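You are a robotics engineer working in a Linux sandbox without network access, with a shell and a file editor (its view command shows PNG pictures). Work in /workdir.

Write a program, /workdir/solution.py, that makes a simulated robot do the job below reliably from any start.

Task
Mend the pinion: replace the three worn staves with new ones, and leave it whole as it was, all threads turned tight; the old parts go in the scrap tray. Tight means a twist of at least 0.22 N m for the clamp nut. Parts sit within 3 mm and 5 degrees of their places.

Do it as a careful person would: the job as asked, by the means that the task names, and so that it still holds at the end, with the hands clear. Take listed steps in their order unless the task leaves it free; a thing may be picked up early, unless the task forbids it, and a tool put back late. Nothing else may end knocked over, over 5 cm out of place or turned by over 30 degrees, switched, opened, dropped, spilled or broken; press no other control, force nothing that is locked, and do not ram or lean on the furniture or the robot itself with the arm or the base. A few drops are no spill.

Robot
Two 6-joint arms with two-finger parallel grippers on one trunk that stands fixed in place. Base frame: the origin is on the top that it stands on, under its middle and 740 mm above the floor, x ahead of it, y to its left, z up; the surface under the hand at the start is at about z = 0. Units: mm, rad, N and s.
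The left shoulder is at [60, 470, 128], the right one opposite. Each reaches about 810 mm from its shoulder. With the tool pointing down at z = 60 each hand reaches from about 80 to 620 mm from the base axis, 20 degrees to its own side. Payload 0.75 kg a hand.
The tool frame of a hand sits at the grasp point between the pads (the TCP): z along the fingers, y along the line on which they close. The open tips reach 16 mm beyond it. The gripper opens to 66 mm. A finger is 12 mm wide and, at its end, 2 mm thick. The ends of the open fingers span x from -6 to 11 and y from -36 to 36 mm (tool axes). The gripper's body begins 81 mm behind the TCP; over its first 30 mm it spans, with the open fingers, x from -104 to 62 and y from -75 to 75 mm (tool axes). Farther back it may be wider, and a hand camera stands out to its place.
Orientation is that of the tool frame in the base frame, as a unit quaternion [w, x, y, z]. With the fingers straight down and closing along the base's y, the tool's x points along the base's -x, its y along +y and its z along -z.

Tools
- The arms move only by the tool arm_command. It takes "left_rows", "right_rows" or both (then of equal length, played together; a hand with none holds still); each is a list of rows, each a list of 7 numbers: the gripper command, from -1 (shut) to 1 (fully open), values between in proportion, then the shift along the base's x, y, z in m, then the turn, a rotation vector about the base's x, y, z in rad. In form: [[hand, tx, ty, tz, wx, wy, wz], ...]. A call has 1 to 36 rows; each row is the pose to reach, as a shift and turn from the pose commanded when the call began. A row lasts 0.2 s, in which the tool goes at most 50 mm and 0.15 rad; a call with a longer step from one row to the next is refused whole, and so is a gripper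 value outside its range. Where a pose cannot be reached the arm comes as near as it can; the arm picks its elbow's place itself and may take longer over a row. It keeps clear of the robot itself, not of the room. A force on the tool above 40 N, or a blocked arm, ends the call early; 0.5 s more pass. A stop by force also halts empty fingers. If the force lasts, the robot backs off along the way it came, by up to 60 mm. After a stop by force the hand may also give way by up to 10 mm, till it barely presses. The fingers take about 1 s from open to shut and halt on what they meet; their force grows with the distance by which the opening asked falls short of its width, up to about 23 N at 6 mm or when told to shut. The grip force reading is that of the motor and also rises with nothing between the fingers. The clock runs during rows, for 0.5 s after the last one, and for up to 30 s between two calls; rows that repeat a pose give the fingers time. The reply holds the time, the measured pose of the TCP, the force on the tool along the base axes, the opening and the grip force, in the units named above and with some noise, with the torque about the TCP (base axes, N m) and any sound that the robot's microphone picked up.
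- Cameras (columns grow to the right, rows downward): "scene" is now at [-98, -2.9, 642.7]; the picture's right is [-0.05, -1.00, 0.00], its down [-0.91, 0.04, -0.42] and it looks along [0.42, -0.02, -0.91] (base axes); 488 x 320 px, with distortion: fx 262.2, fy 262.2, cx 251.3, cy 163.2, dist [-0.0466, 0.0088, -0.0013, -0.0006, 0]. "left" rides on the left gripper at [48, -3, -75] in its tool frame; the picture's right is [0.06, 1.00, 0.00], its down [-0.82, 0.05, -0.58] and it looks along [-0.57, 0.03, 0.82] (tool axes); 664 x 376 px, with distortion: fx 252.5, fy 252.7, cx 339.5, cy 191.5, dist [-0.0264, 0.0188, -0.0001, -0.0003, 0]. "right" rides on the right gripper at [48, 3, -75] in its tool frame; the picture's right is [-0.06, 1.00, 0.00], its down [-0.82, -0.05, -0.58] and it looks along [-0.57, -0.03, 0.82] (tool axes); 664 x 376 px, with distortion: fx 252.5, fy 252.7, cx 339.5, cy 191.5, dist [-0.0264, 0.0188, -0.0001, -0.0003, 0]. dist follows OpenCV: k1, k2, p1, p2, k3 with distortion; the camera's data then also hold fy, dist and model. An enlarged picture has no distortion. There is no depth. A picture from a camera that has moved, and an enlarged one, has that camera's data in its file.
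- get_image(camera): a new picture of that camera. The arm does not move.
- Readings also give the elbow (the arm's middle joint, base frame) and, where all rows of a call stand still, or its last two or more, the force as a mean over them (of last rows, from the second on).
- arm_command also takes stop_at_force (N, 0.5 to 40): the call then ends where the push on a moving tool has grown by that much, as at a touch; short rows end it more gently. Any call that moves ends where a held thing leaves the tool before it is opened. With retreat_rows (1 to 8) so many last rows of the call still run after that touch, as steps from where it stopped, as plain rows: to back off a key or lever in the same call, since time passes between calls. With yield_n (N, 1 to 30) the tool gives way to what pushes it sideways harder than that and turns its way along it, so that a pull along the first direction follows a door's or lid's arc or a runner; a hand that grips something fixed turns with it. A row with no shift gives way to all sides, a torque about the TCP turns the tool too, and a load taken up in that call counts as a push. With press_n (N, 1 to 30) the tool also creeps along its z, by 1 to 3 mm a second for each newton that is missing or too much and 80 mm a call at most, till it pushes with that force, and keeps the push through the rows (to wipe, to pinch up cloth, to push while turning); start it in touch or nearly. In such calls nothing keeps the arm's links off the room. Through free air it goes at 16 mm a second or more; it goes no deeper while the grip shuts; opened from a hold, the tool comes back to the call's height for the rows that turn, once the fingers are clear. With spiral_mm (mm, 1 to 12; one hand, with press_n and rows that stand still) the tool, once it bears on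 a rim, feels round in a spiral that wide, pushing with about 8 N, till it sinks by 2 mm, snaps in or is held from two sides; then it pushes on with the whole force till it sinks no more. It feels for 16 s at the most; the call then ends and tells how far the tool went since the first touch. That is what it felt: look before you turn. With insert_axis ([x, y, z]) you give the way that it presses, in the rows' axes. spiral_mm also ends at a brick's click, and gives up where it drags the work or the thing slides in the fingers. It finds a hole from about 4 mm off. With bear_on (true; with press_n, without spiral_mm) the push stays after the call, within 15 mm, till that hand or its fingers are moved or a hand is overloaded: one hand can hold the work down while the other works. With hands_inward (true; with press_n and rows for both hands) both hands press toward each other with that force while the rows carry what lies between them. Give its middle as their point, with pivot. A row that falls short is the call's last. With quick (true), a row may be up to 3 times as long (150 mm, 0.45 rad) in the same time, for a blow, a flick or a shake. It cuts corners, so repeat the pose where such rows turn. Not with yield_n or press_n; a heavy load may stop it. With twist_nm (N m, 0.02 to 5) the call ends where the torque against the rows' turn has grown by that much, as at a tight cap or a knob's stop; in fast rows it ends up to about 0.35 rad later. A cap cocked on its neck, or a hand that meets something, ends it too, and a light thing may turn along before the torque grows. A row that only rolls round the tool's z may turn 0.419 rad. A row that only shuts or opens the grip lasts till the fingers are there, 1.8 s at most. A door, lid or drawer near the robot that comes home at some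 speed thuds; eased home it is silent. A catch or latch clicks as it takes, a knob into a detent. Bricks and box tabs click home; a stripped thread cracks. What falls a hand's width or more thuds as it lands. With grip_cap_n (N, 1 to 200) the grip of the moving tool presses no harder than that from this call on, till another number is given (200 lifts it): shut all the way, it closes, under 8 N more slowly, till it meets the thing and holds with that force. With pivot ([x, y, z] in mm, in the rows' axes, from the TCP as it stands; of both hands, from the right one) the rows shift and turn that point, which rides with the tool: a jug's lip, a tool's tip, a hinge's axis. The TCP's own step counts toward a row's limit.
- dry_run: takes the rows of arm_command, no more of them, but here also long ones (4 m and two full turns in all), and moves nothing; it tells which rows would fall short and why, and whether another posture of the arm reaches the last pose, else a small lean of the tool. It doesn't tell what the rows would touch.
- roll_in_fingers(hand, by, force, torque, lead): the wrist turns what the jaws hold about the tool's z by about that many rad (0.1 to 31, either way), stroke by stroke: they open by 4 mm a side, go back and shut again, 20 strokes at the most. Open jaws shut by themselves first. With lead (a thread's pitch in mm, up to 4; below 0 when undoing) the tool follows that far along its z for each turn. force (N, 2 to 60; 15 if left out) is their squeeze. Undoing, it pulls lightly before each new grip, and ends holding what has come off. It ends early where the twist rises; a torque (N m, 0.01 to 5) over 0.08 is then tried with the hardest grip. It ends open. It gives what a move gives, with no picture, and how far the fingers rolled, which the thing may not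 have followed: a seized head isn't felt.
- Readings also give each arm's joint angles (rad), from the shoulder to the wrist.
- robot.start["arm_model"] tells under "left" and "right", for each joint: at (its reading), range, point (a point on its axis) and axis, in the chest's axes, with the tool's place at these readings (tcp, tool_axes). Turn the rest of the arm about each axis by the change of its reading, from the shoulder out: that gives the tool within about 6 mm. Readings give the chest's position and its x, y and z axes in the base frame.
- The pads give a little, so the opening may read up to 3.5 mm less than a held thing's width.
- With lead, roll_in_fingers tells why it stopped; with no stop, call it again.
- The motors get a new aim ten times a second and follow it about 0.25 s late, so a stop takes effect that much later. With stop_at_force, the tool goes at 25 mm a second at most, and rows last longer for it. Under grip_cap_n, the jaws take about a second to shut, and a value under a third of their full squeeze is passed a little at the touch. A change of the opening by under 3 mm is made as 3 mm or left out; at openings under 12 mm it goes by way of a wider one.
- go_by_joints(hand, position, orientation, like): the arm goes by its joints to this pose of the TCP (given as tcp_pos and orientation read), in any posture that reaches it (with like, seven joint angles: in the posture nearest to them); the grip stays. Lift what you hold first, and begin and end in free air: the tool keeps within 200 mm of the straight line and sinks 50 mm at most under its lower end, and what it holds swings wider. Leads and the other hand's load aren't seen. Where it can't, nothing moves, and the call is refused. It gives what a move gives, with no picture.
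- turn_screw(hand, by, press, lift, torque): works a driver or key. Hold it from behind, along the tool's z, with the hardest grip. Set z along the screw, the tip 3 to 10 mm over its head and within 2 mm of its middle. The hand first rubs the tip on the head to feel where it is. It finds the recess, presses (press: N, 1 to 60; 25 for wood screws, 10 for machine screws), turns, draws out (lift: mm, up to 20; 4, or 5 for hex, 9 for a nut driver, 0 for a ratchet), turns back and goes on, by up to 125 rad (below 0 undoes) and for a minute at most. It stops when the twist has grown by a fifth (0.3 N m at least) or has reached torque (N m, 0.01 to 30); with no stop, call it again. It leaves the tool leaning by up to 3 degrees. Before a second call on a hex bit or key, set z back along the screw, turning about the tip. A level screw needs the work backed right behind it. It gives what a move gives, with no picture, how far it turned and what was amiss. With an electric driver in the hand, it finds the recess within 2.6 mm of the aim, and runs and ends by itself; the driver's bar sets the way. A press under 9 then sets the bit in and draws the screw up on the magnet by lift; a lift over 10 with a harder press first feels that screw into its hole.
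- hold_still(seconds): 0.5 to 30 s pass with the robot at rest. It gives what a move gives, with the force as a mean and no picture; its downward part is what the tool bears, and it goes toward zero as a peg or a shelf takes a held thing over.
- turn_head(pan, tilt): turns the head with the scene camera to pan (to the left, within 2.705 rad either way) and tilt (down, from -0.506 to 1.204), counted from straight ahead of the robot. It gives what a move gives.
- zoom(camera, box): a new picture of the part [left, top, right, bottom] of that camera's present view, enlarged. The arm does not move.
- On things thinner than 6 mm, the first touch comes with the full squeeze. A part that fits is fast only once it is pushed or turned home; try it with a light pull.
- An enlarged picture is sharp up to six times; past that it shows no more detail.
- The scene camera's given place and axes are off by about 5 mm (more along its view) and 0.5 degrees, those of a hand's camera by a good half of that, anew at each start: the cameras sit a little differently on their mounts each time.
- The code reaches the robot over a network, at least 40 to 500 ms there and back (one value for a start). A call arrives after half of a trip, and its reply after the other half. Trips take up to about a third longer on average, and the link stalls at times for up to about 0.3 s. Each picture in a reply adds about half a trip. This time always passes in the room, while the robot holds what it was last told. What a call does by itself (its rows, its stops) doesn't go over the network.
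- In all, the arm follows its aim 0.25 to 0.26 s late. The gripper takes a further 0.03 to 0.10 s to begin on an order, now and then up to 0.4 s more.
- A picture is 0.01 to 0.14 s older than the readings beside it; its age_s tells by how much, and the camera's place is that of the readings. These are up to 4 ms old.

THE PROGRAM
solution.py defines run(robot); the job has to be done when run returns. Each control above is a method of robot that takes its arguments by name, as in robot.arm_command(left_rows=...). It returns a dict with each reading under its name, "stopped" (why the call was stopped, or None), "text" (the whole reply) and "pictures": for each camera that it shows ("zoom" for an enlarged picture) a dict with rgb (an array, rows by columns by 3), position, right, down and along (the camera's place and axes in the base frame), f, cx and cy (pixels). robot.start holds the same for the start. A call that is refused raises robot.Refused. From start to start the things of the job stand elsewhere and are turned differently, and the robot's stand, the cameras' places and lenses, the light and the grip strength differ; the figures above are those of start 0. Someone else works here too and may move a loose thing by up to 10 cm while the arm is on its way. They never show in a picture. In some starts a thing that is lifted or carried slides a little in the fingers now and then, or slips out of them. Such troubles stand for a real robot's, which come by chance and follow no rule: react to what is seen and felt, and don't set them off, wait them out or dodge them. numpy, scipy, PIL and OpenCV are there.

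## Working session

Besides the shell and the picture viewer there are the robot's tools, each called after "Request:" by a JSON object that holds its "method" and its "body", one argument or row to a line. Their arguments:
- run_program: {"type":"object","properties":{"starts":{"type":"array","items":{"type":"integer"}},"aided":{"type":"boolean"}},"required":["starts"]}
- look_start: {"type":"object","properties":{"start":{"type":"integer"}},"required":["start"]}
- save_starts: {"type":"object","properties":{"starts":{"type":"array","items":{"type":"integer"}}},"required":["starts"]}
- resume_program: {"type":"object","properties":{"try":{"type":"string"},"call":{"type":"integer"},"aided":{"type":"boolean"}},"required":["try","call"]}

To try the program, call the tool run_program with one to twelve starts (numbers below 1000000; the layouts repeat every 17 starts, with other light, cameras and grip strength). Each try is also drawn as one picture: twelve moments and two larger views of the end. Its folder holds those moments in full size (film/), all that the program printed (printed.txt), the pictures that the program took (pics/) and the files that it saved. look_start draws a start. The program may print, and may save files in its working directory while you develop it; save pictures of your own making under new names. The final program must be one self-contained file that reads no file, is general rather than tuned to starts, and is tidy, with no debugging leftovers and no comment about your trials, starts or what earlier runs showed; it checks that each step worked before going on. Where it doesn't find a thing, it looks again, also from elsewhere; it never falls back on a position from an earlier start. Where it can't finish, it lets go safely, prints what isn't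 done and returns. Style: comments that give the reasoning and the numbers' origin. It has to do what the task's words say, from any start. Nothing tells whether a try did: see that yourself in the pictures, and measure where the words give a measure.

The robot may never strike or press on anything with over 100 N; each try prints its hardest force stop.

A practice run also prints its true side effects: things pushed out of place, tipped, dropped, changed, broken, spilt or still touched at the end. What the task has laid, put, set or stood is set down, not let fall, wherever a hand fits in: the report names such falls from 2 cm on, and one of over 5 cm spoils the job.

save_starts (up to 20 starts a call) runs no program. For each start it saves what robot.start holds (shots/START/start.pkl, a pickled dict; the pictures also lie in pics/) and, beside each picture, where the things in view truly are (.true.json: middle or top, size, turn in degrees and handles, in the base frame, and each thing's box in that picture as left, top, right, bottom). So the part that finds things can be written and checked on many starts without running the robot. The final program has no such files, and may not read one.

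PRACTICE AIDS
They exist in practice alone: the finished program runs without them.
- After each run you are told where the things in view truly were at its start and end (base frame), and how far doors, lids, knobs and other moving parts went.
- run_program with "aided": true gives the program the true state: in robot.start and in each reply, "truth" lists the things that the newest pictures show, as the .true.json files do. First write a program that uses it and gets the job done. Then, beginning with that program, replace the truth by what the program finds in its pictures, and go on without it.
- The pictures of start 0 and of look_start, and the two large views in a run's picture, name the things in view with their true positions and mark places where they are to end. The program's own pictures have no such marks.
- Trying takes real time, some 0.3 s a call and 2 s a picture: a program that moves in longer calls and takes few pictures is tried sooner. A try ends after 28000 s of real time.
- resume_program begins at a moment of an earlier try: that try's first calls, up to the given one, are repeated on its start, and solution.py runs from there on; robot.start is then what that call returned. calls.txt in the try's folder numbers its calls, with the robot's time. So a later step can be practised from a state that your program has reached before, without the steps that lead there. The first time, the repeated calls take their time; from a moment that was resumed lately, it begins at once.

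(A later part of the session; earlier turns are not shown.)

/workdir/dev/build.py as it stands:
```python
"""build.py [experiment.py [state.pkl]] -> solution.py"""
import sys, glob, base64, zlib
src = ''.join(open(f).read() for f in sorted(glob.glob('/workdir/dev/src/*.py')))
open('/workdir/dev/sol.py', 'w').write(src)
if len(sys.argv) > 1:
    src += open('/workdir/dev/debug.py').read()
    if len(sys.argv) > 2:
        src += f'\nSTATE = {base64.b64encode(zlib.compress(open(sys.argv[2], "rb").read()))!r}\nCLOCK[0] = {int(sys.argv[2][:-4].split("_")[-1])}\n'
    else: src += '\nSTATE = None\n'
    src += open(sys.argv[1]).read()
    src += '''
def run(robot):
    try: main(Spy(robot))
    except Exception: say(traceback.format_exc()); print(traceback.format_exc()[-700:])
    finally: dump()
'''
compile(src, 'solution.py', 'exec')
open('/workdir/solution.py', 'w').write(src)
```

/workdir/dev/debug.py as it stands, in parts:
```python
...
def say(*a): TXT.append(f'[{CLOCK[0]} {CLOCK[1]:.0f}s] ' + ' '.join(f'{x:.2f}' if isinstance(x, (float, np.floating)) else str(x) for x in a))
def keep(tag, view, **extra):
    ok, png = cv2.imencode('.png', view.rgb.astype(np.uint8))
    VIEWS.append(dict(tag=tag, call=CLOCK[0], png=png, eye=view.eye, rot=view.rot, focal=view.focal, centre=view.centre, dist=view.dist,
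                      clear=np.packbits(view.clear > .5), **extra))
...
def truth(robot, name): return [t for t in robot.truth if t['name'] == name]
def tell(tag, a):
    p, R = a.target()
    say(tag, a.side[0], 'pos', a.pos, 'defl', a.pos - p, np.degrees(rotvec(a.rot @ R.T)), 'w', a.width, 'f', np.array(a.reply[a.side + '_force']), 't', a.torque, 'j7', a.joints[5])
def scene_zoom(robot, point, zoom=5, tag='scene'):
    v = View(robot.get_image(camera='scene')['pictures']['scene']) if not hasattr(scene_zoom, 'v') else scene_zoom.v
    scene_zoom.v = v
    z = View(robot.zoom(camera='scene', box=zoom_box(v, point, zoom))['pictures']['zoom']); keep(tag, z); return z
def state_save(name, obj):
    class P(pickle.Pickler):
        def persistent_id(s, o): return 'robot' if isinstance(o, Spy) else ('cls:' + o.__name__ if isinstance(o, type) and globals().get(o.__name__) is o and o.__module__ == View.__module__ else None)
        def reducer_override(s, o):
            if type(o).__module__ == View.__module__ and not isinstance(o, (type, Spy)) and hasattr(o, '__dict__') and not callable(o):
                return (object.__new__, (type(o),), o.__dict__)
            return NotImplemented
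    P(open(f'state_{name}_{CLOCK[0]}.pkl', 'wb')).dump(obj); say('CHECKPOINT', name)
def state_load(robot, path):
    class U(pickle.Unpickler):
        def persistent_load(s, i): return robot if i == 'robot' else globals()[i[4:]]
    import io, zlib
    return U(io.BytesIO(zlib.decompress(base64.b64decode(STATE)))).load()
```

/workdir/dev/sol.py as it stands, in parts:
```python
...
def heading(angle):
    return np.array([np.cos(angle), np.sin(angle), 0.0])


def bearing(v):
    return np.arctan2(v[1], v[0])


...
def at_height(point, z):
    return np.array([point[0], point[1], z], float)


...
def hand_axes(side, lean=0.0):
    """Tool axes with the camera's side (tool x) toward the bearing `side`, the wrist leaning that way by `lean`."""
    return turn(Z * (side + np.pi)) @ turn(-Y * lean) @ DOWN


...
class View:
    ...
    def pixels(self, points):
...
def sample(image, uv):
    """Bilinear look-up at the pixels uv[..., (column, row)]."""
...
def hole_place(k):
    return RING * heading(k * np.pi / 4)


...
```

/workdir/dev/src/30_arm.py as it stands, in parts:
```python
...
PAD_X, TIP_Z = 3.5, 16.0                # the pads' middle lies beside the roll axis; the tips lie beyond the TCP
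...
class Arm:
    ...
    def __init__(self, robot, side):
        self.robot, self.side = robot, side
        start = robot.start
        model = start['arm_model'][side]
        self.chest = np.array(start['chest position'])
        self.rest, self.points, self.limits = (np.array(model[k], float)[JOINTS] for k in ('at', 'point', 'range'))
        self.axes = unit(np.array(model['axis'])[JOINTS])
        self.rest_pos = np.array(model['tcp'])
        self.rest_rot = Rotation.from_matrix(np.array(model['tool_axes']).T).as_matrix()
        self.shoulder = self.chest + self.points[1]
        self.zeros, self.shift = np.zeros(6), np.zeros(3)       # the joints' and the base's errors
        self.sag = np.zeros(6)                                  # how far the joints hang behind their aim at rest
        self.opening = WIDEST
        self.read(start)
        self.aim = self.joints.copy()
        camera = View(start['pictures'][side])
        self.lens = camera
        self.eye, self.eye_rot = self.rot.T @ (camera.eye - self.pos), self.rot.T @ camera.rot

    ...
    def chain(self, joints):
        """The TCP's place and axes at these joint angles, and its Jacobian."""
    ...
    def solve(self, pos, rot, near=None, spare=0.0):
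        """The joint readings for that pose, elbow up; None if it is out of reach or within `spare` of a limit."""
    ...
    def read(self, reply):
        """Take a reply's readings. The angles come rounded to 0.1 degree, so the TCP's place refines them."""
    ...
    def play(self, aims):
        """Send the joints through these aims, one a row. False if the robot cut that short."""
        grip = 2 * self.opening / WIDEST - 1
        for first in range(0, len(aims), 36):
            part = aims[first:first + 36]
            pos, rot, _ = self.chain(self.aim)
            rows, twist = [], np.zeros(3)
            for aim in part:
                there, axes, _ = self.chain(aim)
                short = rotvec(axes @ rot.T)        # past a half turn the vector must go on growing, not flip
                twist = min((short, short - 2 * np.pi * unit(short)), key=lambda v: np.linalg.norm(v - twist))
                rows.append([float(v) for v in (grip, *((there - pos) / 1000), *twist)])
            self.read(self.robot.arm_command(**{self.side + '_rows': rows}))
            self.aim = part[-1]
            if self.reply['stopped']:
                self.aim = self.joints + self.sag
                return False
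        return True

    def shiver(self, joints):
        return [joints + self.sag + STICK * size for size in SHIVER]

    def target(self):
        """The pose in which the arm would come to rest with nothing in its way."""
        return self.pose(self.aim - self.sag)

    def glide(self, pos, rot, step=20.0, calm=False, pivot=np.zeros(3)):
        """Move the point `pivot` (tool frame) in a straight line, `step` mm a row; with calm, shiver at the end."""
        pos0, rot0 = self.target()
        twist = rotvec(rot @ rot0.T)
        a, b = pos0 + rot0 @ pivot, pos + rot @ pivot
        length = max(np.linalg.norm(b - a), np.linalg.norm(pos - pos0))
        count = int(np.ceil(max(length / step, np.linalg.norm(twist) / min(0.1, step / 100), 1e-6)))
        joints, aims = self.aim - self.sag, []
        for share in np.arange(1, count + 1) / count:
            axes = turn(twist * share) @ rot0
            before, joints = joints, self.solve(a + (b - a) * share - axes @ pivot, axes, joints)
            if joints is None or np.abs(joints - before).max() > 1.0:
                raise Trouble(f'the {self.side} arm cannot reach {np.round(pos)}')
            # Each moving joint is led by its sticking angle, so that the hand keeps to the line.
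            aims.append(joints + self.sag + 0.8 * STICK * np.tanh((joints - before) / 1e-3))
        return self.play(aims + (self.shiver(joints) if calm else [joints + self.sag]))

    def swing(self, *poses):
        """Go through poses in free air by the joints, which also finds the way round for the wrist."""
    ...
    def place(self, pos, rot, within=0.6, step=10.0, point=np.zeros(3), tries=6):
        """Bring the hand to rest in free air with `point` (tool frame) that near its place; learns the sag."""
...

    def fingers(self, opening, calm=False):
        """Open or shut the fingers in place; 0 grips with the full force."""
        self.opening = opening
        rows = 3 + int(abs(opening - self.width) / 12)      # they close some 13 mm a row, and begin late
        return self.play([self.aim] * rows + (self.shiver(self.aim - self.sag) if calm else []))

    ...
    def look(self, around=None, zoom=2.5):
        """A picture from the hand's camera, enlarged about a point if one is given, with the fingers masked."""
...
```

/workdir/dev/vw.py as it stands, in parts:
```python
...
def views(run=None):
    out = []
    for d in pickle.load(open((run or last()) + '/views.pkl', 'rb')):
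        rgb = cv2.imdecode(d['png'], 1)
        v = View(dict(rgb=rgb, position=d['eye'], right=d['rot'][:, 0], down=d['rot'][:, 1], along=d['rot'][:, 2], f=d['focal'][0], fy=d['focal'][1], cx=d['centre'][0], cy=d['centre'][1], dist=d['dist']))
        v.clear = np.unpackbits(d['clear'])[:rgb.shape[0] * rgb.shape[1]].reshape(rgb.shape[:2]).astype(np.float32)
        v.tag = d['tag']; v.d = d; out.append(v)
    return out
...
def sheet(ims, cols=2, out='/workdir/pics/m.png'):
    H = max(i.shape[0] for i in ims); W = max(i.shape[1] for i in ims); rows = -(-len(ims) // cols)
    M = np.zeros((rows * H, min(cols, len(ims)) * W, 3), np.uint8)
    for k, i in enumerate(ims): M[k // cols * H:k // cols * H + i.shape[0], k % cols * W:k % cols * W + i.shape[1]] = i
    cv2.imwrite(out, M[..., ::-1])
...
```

View /workdir/pics/m.png

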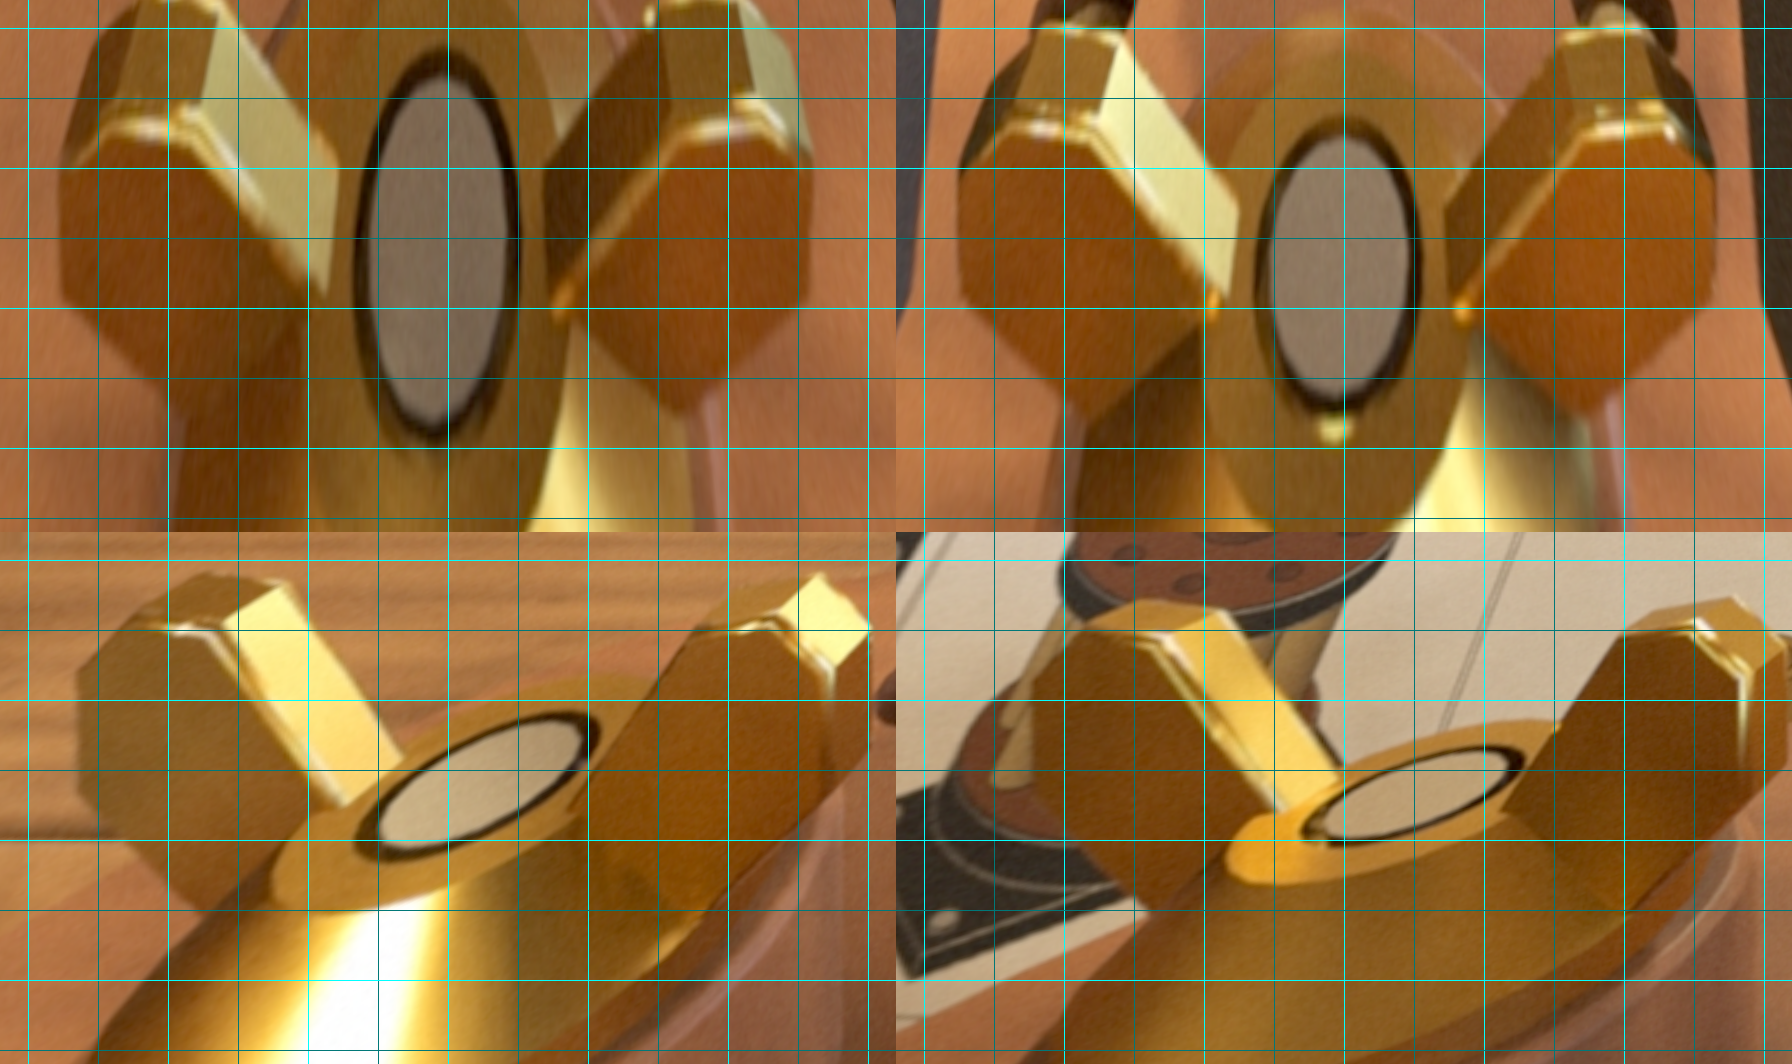

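```bash
cd /workdir
python3 - <<'EOF'
p = '/workdir/dev/src/30_arm.py'
s = open(p).read()
s = s.replace('''            if self.reply['stopped']:
                self.aim = self.joints + self.sag
                return False
        return True
''', '''            if self.reply['stopped']:
                # The robot has then set an aim of its own, which is only roughly known until the next `jump`.
                self.aim = self.joints + (0 if 'measured' in self.reply['stopped'] else self.sag)
                self.astray = True
                return False
        return True

    def jump(self, pos, rot):
        """Let the robot itself bring the hand to a pose in free air; afterwards its aim is known exactly."""
        aim = self.solve(pos, rot) + self.sag
        there, axes, _ = self.chain(aim)
        quaternion = np.roll(Rotation.from_matrix(axes).as_quat(), 1)
        self.read(self.robot.go_by_joints(hand=self.side, position=there.tolist(), orientation=quaternion.tolist(),
                                          like=np.insert(aim, 2, 0.0).tolist()))
        self.aim, self.astray = aim, False
''')
s = s.replace('''    def fingers(self, opening, calm=False):''', '''    def lift(self, by, step=10.0):
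        pos, rot = self.target()
        return self.glide(pos + by * Z, rot, step)

    def roll(self, by):
        """Turn the hand about its own axis, anticlockwise as seen from above."""
        count = int(np.ceil(abs(by) / 0.3 + 1e-6))
        step = np.eye(6)[5] * by / count * np.sign(self.chain(self.aim)[2][5, 5])
        return self.play([self.aim + step * min(i + 1, count) for i in range(count + 1)])

    def lag(self):
        """How far the hand is held off its target; each mm stands for about 2.5 N."""
        return self.pos - self.target()[0]

    def touch(self, most):
        """Sink by up to `most` mm until something bears the hand, then take the weight off again."""
        free = self.lag()[2]
        for _ in range(int(most / 2.5)):
            self.lift(-2.5, 1.25)
            if self.lag()[2] - free > 4.0:      # more than the joints' sticking can account for
                self.lift(self.lag()[2] - 1.0, 2.0)
                return True
        return False

    def fingers(self, opening, calm=False):''')
s = s.replace("        self.aim = self.joints.copy()\n", "        self.aim, self.astray = self.joints.copy(), True\n")
open(p, 'w').write(s)
EOF
cat > dev/x7.py <<'EOF'
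def main(robot):
    A, C = state_load(robot, None)
    a = A['left']
    def T(name):
        t = truth(robot, name); return [(x['centre'], x['yaw'], x['tilt'], x['foot_top_z']) for x in t]
    P = np.array([.7, 0, 0])
    R = hand_axes(0.0)
    a.swing((at_height(C, 230), R)); a.place(at_height(C, 200) - R @ P, R, .6); a.glide(at_height(C, 176) - R @ P, R, 4)
    for k in range(18):
        a.fingers(0); w = a.width
        a.lift(.75); a.roll(np.pi if k else np.pi * 1.3); z0 = a.pos[2]
        a.lift(6, 2); rose = a.pos[2] - z0; say(k, w, rose, a.lag())
        if rose > 3: break
        a.lift(-6, 2); a.fingers(66); a.roll(-np.pi)
    a.lift(40)
    keep('nuthand', a.look(a.pos, 2))
    spot = np.array([400, 150, 0.]); R = hand_axes(bearing(a.shoulder - spot))
    a.swing((at_height(spot, 230), R)); a.glide(at_height(spot, 45), R, 20); a.place(at_height(spot, 45), R, 1, tries=2)
    keep('nuthand', a.look(a.pos, 2))
    a.lift(-14, 4); say('touch', a.touch(20)); tell('set', a)
    a.fingers(66); a.lift(40); keep('nuttable', a.look(spot + 12 * Z, 2.5)); say(T('clamp nut'))
    a.lift(100); keep('nuttable', a.look())
    R = hand_axes(np.radians(135)); P = np.array([PAD_X, 0, 0])
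    a.swing((at_height(spot, 230), a.rot), (at_height(C, 230), R)); a.place(at_height(C, 185) - R @ P, R, .6)
    keep('hub', a.look(C + 150 * Z, 2))
    a.glide(at_height(C, 149) - R @ P, R, 4); a.fingers(0); tell('hub', a); keep('dischand', a.look())
    state_save('hub', (A, C))
    for i in range(8): a.lift(3, 1.5); say(a.lag(), a.width)
    a.lift(46, 4); tell('lifted', a); keep('dischand', a.look()); say(T('top disc'))
    a.place(at_height(C, 225) - R @ P, R, .6); say('sag', a.sag * 1000); keep('dischand', a.look()); say(T('top disc'))
    spot = np.array([150, 230, 0.]); R2 = hand_axes(np.radians(135))
    a.glide(at_height(spot, 225), R2, 15); a.glide(at_height(spot, 60), R2, 15); a.place(at_height(spot, 60), R2, 1, tries=2)
    a.lift(-16, 4); say('touch', a.touch(20)); tell('set', a)
    a.fingers(66); a.lift(60); keep('disctable', a.look()); say(T('top disc'))
    a.lift(130); keep('disctable', a.look())
    for i, (side, lean, r, z) in enumerate([(np.pi / 2, 0, 35, 200), (np.pi / 2, 0, 50, 150), (np.pi, 0, 50, 150), (np.pi / 4, .4, 90, 180)]):
        R = hand_axes(side, lean); p = at_height(C + heading(side) * r, z)
        a.swing((at_height(p, 200), R)); a.place(p, R, 1); keep('open', a.look())
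    p = np.array([290, 400, 320.]); a.swing((at_height(a.pos, 250), a.rot), (p, hand_axes(bearing(a.shoulder - p))))
    scene_zoom(robot, C + [0, 0, 90], 4); scene_zoom(robot, C + [0, 0, 0], 1.01)
    say(T('worn stave'), T('pale stave'))
    state_save('open', (A, C))
EOF
python3 dev/build.py dev/x7.py runs/010_start0/state_cal_60.pkl
```

```text
(no output)
```

Request:
{"method": "resume_program", "body": {
  "try": "010_start0",
  "call": 60,
  "aided": true
}}

```text
start 0: the program ran to its end; ended at 506 s after 181 calls; force stops 0; side effects: none; picture: runs/017_start0/film.png
truly, at the start (base frame, mm): pale stave middle [298.0, 333.0, 54.0], turned -94.0 degrees; pale stave middle [230.0, 75.0, 76.0], turned -90.0 degrees; pale stave middle [294.0, 273.0, 54.0], turned -94.0 degrees; pale stave middle [160.0, 75.0, 76.0], turned -90.0 degrees; pale stave middle [290.0, 213.0, 54.0], turned -94.0 degrees; pale stave middle [160.0, 5.0, 76.0], turned -90.0 degrees; top disc middle [195.0, 40.0, 133.0], turned -90.0 degrees; clamp nut middle [195.0, 40.0, 165.0], turned -90.0 degrees; worn stave middle [145.0, 40.0, 76.0], turned -90.0 degrees; scrap top [234.0, -188.0, 4.0], turned -118.0 degrees; stave rack middle [294.0, 273.0, 8.0], turned -94.0 degrees; lantern leaflet middle [459.0, -210.0, 133.0], turned -90.0 degrees; scrap tray middle [234.0, -188.0, 18.0], turned -118.0 degrees
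truly, at the end (base frame, mm): pale stave middle [195.0, -10.0, 76.0], turned -90.0 degrees; pale stave middle [298.0, 333.0, 54.0], turned -94.0 degrees; pale stave middle [245.0, 40.0, 76.0], turned -90.0 degrees; pale stave middle [230.0, 75.0, 76.0], turned -90.0 degrees; pale stave middle [294.0, 273.0, 54.0], turned -94.0 degrees; pale stave middle [160.0, 75.0, 76.0], turned -90.0 degrees; pale stave middle [290.0, 213.0, 54.0], turned -94.0 degrees; pale stave middle [160.0, 5.0, 76.0], turned -90.0 degrees; top disc middle [147.0, 233.0, 19.0], turned -89.0 degrees; clamp nut middle [399.0, 148.0, 13.0], turned -134.0 degrees; worn stave middle [230.0, 5.0, 76.0], turned -90.0 degrees; worn stave middle [195.0, 90.0, 76.0], turned -90.0 degrees; worn stave middle [145.0, 40.0, 76.0], turned -90.0 degrees; scrap top [234.0, -188.0, 4.0], turned -118.0 degrees; stave rack middle [294.0, 273.0, 8.0], turned -94.0 degrees; lantern leaflet middle [459.0, -210.0, 133.0], turned -90.0 degrees
```

```bash
cd /workdir && cat $(ls -d runs/* | tail -1)/say.txt | cut -c1-200; python3 dev/vw.py - 3 0.9
```

```text
[72 164s] 0 53.20 0.29 [ 1.89  0.38 -4.85]
[79 178s] 1 53.20 0.10 [ 1.82  0.15 -7.33]
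[86 193s] 2 53.20 0.06 [ 1.64  0.38 -8.89]
[93 207s] 3 53.20 0.38 [ 1.65  0.23 -8.87]
[100 221s] 4 53.20 0.30 [ 1.9  0.3 -9.2]
[107 235s] 5 53.20 0.23 [ 1.84  0.46 -9.44]
[114 249s] 6 53.20 0.19 [ 1.79  0.52 -9.04]
[121 264s] 7 53.20 0.25 [ 1.82  0.44 -9.37]
[128 278s] 8 53.20 0.09 [ 1.46  0.12 -9.22]
[135 292s] 9 53.20 0.16 [ 1.53 -0.24 -9.63]
[142 307s] 10 53.20 0.03 [ 1.91  0.79 -9.66]
[149 321s] 11 51.60 4.91 [ 0.91  1.   -4.8 ]
[165 348s] touch False
[165 348s] set l pos [400.45 148.93  17.35] defl [ 0.54 -1.07  6.21] [-0.53 -0.4   0.08] w 51.40 f [-2.1  3.1  1.8] t [-0.09 -0.02  0.02] j7 0.04
[168 351s] [([399.0, 148.0, 13.0], -134.0, 0, [0.0, 25.0])]
[180 382s] hub l pos [198.35  36.96 151.56] defl [ 0.88 -0.56  2.56] [-0.45 -0.17 -0.04] w 41.60 f [ 2.1 -4.1  2.9] t [ 0.28  0.09 -0.03] j7 0.51
[181 382s] CHECKPOINT hub
[182 383s] [ 0.76 -0.55  1.4 ] 41.60
[183 384s] [ 0.65 -0.39  1.04] 41.60
[184 386s] [ 0.61  0.1  -0.82] 41.60
[185 387s] [ 0.62 -0.1  -1.89] 41.60
[186 388s] [ 0.65 -0.08 -2.28] 41.60
[187 390s] [ 0.66 -0.55 -2.28] 41.60
[188 391s] [ 0.52 -0.21 -2.38] 41.60
[189 392s] [ 0.53 -0.25 -3.62] 41.60
[190 395s] lifted l pos [196.89  38.25 214.83] defl [-0.58  0.73 -4.17] [ 0.48  0.22 -0.13] w 41.60 f [-1.2  1.4 -4.6] t [ 0.03 -0.09  0.02] j7 0.51
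[191 395s] [([194.0, 42.0, 196.0], -90.0, 1, [176.0, 216.0])]
[197 414s] sag [ -2.23 -19.43 -23.88   4.12   9.48  -5.07]
[198 414s] [([194.0, 40.0, 200.0], -89.0, 1, [179.0, 220.0])]
[211 439s] touch True
[211 439s] set l pos [150.85 228.06  32.66] defl [ 1.25 -2.38  1.28] [-0.43 -0.25 -0.32] w 41.60 f [ 1.7 -2.5  0.7] t [-0.04  0.27 -0.06] j7 0.46
[214 443s] [([147.0, 233.0, 19.0], -89.0, 0, [0.0, 38.0])]
[241 506s] [([230.0, 5.0, 76.0], -90.0, 0, [28.0, 124.0]), ([195.0, 90.0, 76.0], -90.0, 0, [28.0, 124.0]), ([145.0, 40.0, 76.0], -90.0, 0, [28.0, 124.0])] [([195.0, -10.0, 76.0], -90.0, 0, [28.0, 124.
[241 506s] CHECKPOINT open
[('nuthand', 151), ('nuthand', 156), ('nuttable', 168), ('nuttable', 170), ('hub', 178), ('dischand', 181), ('dischand', 191), ('dischand', 198), ('disctable', 214), ('disctable', 216), ('open', 221), ('open', 225), ('open', 232), ('open', 237), ('scene', 240), ('scene', 241)]
```

View /workdir/pics/m.png

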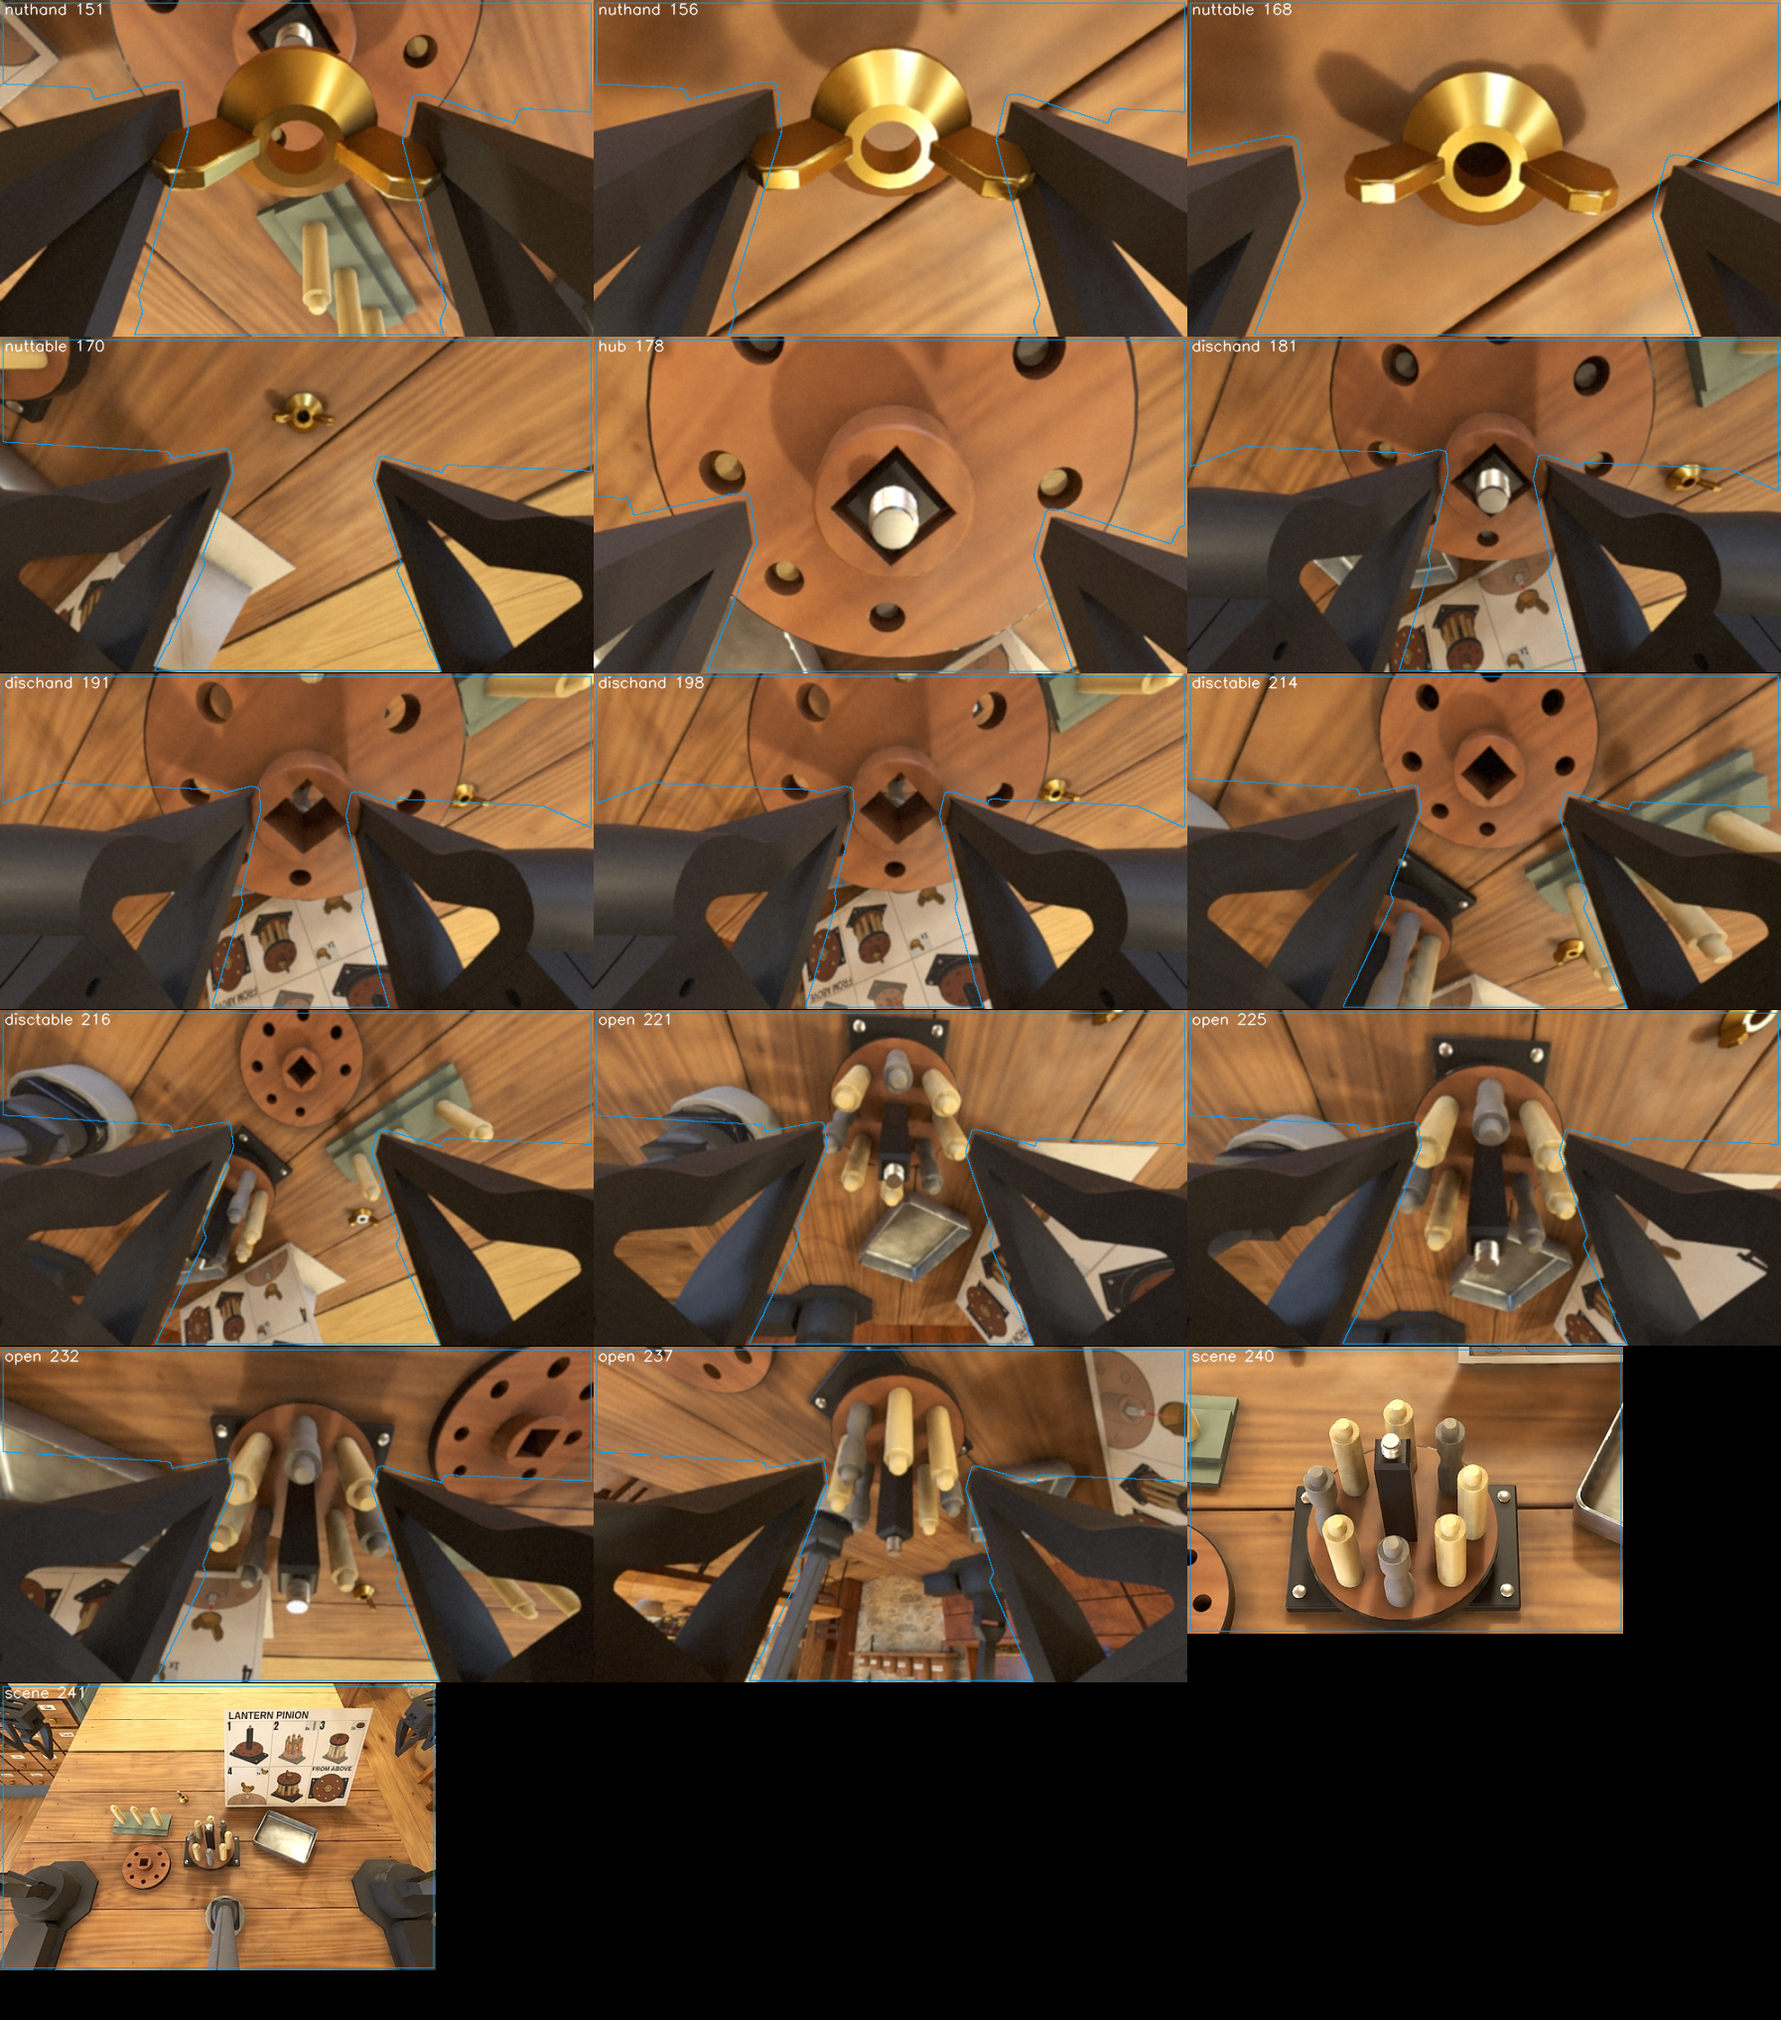

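```bash
cd /workdir
python3 - <<'EOF'
p = '/workdir/dev/src/30_arm.py'
s = open(p).read()
s = s.replace("return self.play(aims + (self.shiver(joints) if calm else [joints + self.sag]))", "return self.play(aims + (self.shiver(joints) if calm else aims[-1:] * 2 + [joints + self.sag]))")
open(p, 'w').write(s)
EOF
cat > dev/x8.py <<'EOF'
def main(robot):
    A, C = state_load(robot, None)
    a = A['right']
    def T(name):
        t = truth(robot, name); return [(x['centre'], x['yaw'], x['tilt']) for x in t]
    P = np.array([PAD_X, 0, 0])
    S = C + hole_place(7); side = -np.pi / 4
    R = hand_axes(side, .9); p = at_height(C + heading(side) * 110, 110)
    a.swing((at_height(p, 260), hand_axes(side)), (p, R)); a.place(p, R, 1)
    keep('side', a.look(S + 80 * Z, 1.7)); keep('side', a.look(S + 115 * Z, 5))
    R = hand_axes(side); a.opening = 30
    a.swing((at_height(p, 170), hand_axes(side, .4)), (at_height(S, 170), R)); a.place(at_height(S, 156) - R @ P, R, .6)
    keep('over', a.look(S + 110 * Z, 2))
    a.glide(at_height(S, 115) - R @ P, R, 4); tell('down', a); keep('down', a.look(S + 90 * Z, 2))
    a.fingers(0); tell('shut', a); keep('shut', a.look(S + 90 * Z, 2))
    for i in range(5): a.lift(3, 1.5); say(a.lag(), a.width)
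    a.lift(20, 4); keep('lifted', a.look(S + 110 * Z, 2)); say(T('worn stave'))
    a.lift(70, 10); keep('high', a.look(S + 38 * Z, 4)); keep('high', a.look(a.pos - 30 * Z, 2))
    a.lift(40, 10)
    tray = np.array([234, -188, 0.]); yaw = np.radians(-118)
    say(truth(robot, 'scrap tray'))
    side = yaw
    R = hand_axes(side)
    a.swing((at_height(tray + heading(side) * 40, 250), R)); a.place(*a.target(), 2, tries=1)
    keep('tray', a.look())
    # foot toward the far end, grip toward the camera side
    foot = tray - heading(side) * 40 + 9 * Z; L = 87
    def at(tilt, lean):
        R = hand_axes(side, lean); return foot + L * (np.cos(tilt) * Z + np.sin(tilt) * heading(side)) - R @ P, R
    p, R = at(.5, .5); a.swing((p + 60 * Z, R)); a.place(p + 30 * Z, R, 2); keep('tray', a.look()); a.glide(p + 8 * Z, R, 5)
    for t in np.arange(.5, 1.2, .1):
        a.glide(*at(t, .5 - (t - .5) * .5), 4); say(t, a.pos, a.lag(), a.width)
    keep('laid', a.look()); say(T('worn stave'))
    a.fingers(34); keep('laid', a.look()); say(T('worn stave')); a.lift(100); keep('laid', a.look())
    p = np.array([290, -400, 320.]); a.swing((at_height(a.pos, 250), a.rot), (p, hand_axes(bearing(a.shoulder - p))))
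    scene_zoom(robot, tray, 3); scene_zoom(robot, C + 80 * Z, 4); scene_zoom(robot, np.array([294, 273, 50.]), 4)
    a = A['left']; S = np.array([290, 213, 0.]); side = np.radians(176); R = hand_axes(side); a.opening = 40
    a.swing((at_height(S + heading(side) * 20, 200), R)); a.place(*a.target(), 2); keep('rack', a.look())
    a.place(at_height(S, 136) - R @ P, R, .6); keep('rack', a.look(S + 90 * Z, 2)); say(T('pale stave'))
    state_save('rack', (A, C))
EOF
python3 dev/build.py dev/x8.py runs/017_start0/state_open_241.pkl
```

```text
(no output)
```

Request:
{"method": "resume_program", "body": {
  "try": "017_start0",
  "call": 241,
  "aided": true
}}

```text
start 0: the program ran to its end; ended at 563 s after 28 calls; force stops 0; side effects: lp worn0 is still touched; picture: runs/018_start0/film.png
truly, at the start (base frame, mm): pale stave middle [298.0, 333.0, 54.0], turned -94.0 degrees; pale stave middle [230.0, 75.0, 76.0], turned -90.0 degrees; pale stave middle [294.0, 273.0, 54.0], turned -94.0 degrees; pale stave middle [160.0, 75.0, 76.0], turned -90.0 degrees; pale stave middle [290.0, 213.0, 54.0], turned -94.0 degrees; pale stave middle [160.0, 5.0, 76.0], turned -90.0 degrees; top disc middle [195.0, 40.0, 133.0], turned -90.0 degrees; clamp nut middle [195.0, 40.0, 165.0], turned -90.0 degrees; worn stave middle [145.0, 40.0, 76.0], turned -90.0 degrees; scrap top [234.0, -188.0, 4.0], turned -118.0 degrees; stave rack middle [294.0, 273.0, 8.0], turned -94.0 degrees; lantern leaflet middle [459.0, -210.0, 133.0], turned -90.0 degrees; scrap tray middle [234.0, -188.0, 18.0], turned -118.0 degrees
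truly, at the end (base frame, mm): pale stave middle [195.0, -10.0, 76.0], turned -90.0 degrees; pale stave middle [298.0, 333.0, 54.0], turned -94.0 degrees; pale stave middle [245.0, 40.0, 76.0], turned -90.0 degrees; pale stave middle [230.0, 75.0, 76.0], turned -90.0 degrees; pale stave middle [294.0, 273.0, 54.0], turned -94.0 degrees; pale stave middle [160.0, 75.0, 76.0], turned -90.0 degrees; pale stave middle [290.0, 213.0, 54.0], turned -94.0 degrees; pale stave middle [160.0, 5.0, 76.0], turned -90.0 degrees; top disc middle [147.0, 232.0, 19.0], turned -90.0 degrees; clamp nut middle [399.0, 148.0, 13.0], turned -134.0 degrees; worn stave middle [230.0, 3.0, 182.0], turned -90.0 degrees; worn stave middle [195.0, 90.0, 76.0], turned -90.0 degrees; worn stave middle [145.0, 40.0, 76.0], turned -90.0 degrees; scrap top [234.0, -188.0, 4.0], turned -118.0 degrees; scrap tray middle [234.0, -188.0, 18.0], turned -118.0 degrees; stave rack middle [294.0, 273.0, 8.0], turned -94.0 degrees
Traceback (most recent call last):
  File "solution.py", line 685, in run
    try: main(Spy(robot))
         ~~~~^^^^^^^^^^^^
  File "solution.py", line 661, in main
    a.lift(40, 10)
    ~~~~~~^^^^^^^^
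  File "solution.py", line 500, in lift
    return self.glide(pos + by * Z, rot, step)
           ~~~~~~~~~~^^^^^^^^^^^^^^^^^^^^^^^^^
  File "solution.py", line 467, in glide
    raise Trouble(f'the {self.side} arm cannot reach {np.round(pos)}')
<run_path>.Trouble: the right arm cannot reach [228.   7. 260.]
```

```bash
cd /workdir && cat $(ls -d runs/* | tail -1)/say.txt | cut -c1-200; python3 dev/vw.py - 3 0.9
```

```text
[256 546s] down r pos [227.51   7.19 117.93] defl [-0.37  0.07  2.93] [ 0.14 -0.13  0.18] w 30.00 f [1.5 2.8 1.4] t [-0.05  0.06  0.01] j7 -1.10
[258 549s] shut r pos [227.25   6.42 117.87] defl [-0.63 -0.7   2.87] [-0.02  0.07  0.11] w 18.40 f [-0.2 -1.4  0. ] t [-0.05  0.01  0.04] j7 -1.10
[260 550s] [-0.63 -0.29  2.07] 18.40
[261 552s] [-0.65 -0.18  0.32] 18.40
[262 554s] [-0.51 -0.06 -0.18] 18.40
[263 555s] [-0.14  1.18  1.86] 18.40
[264 557s] [-0.4  -0.28 -0.63] 18.40
[266 559s] [([230.0, 5.0, 106.0], -90.0, 0), ([195.0, 90.0, 76.0], -90.0, 0), ([145.0, 40.0, 76.0], -90.0, 0)]
[269 562s] Traceback (most recent call last):
  File "solution.py", line 685, in run
    try: main(Spy(robot))
         ~~~~^^^^^^^^^^^^
  File "solution.py", line 661, in main
    a.lift(40, 10)
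    ~~~~~~^^^^^^^^
  File "solution.py", line 500, in lift
    return self.glide(pos + by * Z, rot, step)
           ~~~~~~~~~~^^^^^^^^^^^^^^^^^^^^^^^^^
  File "solution.py", line 467, in glide
    raise Trouble(f'the {self.side} arm cannot reach {np.round(pos)}')
<run_path>.Trouble: the right arm cannot reach [228.   7. 260.]

[('side', 246), ('side', 247), ('over', 255), ('down', 257), ('shut', 259), ('lifted', 266), ('high', 268), ('high', 269)]
```

View /workdir/pics/m.png

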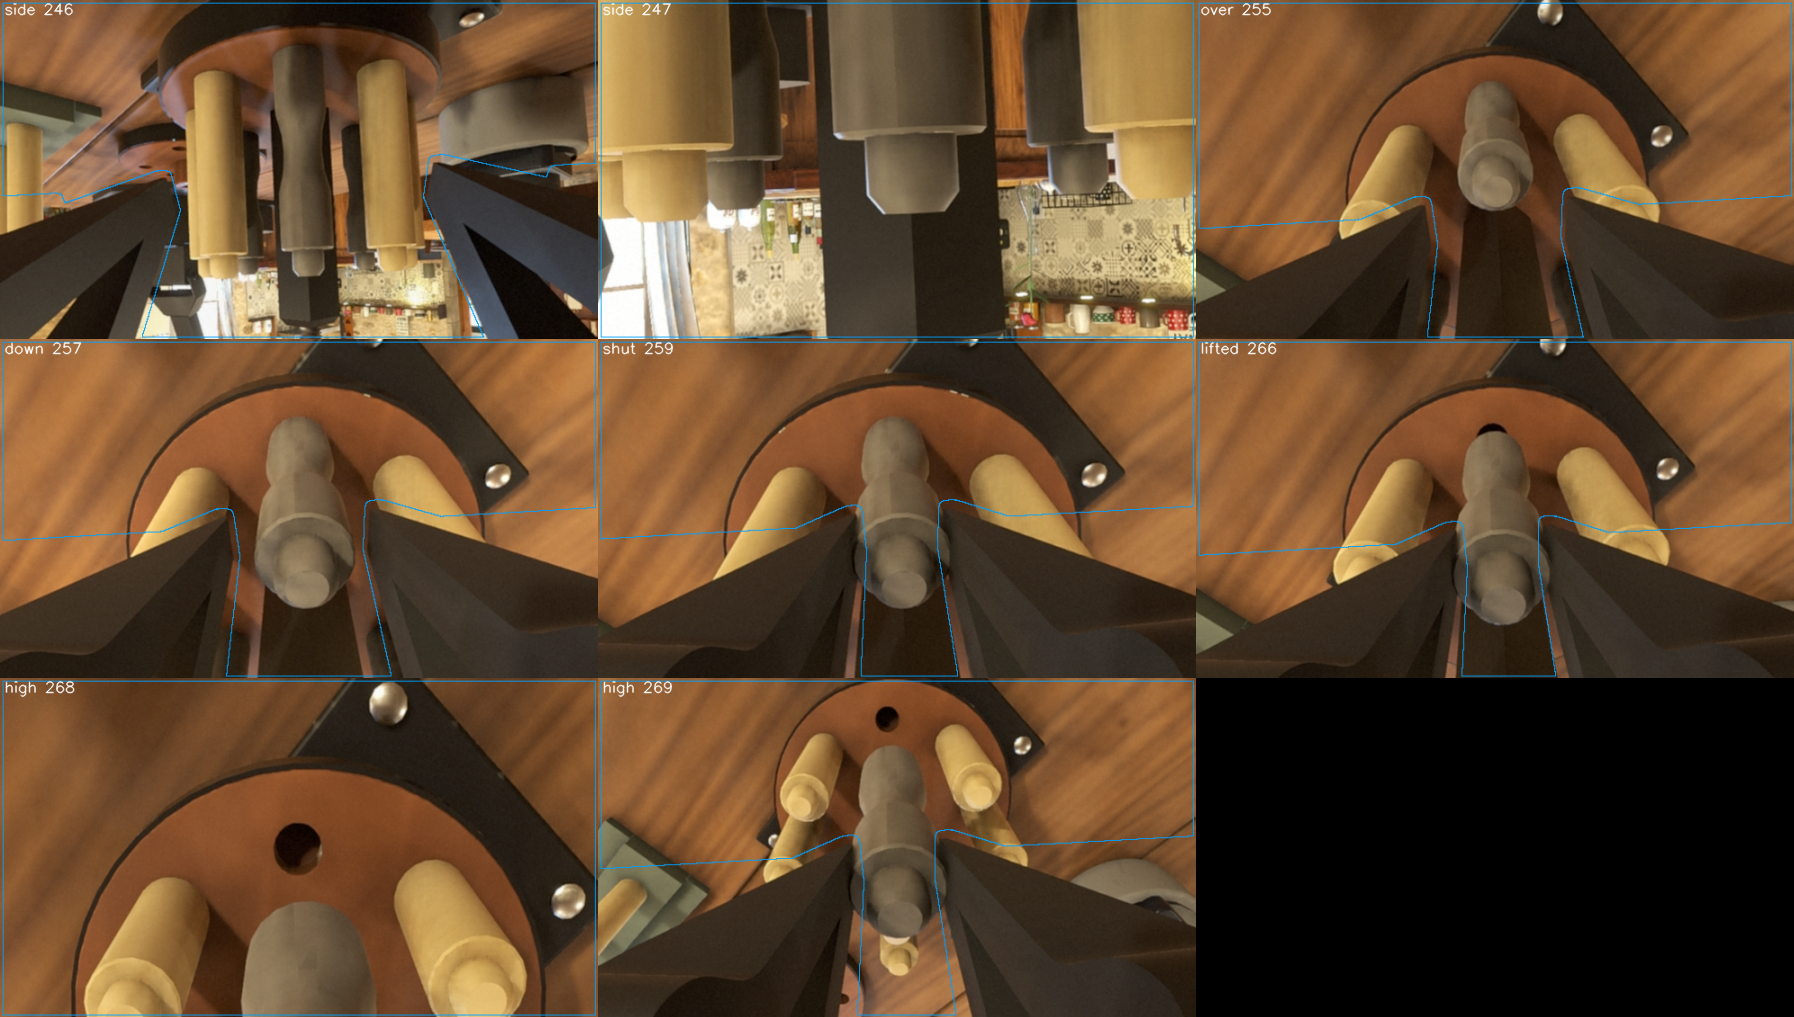

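```bash
cd /workdir
cat > dev/m1.py <<'EOF'
from vw import *
V = {v.tag + str(v.d['call']): v for v in views('/workdir/runs/018_start0')}
C = np.array([195, 40, 0.]); S = C + hole_place(7)
def grid(v, o, u, w, ur, wr, s, g=5):
    us = np.arange(*ur, 1 / s); ws = np.arange(wr[1], wr[0], -1 / s)
    P = o + us[None, :, None] * u + ws[:, None, None] * w
    im = (255 * (sample(v.rgb, v.pixels(P)) / 255) ** .7).astype(np.uint8).copy()
    for y in range(-200, 201, g):
        c = (0, 255, 255) if y % (2 * g) == 0 else (0, 120, 120)
        if y == 0: c = (255, 0, 0)
        cv2.line(im, (int((y - ur[0]) * s), 0), (int((y - ur[0]) * s), 2999), c, 1); cv2.line(im, (0, int((wr[1] - y) * s)), (2999, int((wr[1] - y) * s)), c, 1)
    return im
t = heading(np.pi / 4)
print(V['side246'].eye)
ims = [grid(V['side246'], S + 28 * Z, t, Z, (-25, 25), (0, 105), 6), grid(V['side247'], S + 114 * Z, t, Z, (-16, 16), (-8, 14), 18, 2)]
ims.append(grid(V['high268'], S + 38 * Z, X, Y, (-25, 25), (-25, 25), 12, 2))
V = {v.tag + str(v.d['call']): v for v in views('/workdir/runs/017_start0')}
ims.append(grid(V['hub178'], C + 152 * Z, X, Y, (-25, 25), (-25, 25), 12, 2))
ims.append(grid(V['scene240'], C + 38 * Z, X, Y, (-100, 100), (-100, 100), 3, 10))
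ims.append(grid(V['open232'], C + 0 * Z - 9 * X, Y, Z, (-25, 25), (70, 175), 6, 5))
sheet(ims, 3)
EOF
cd dev && python3 m1.py
```

```text
[333.69 -98.72 117.41]
```

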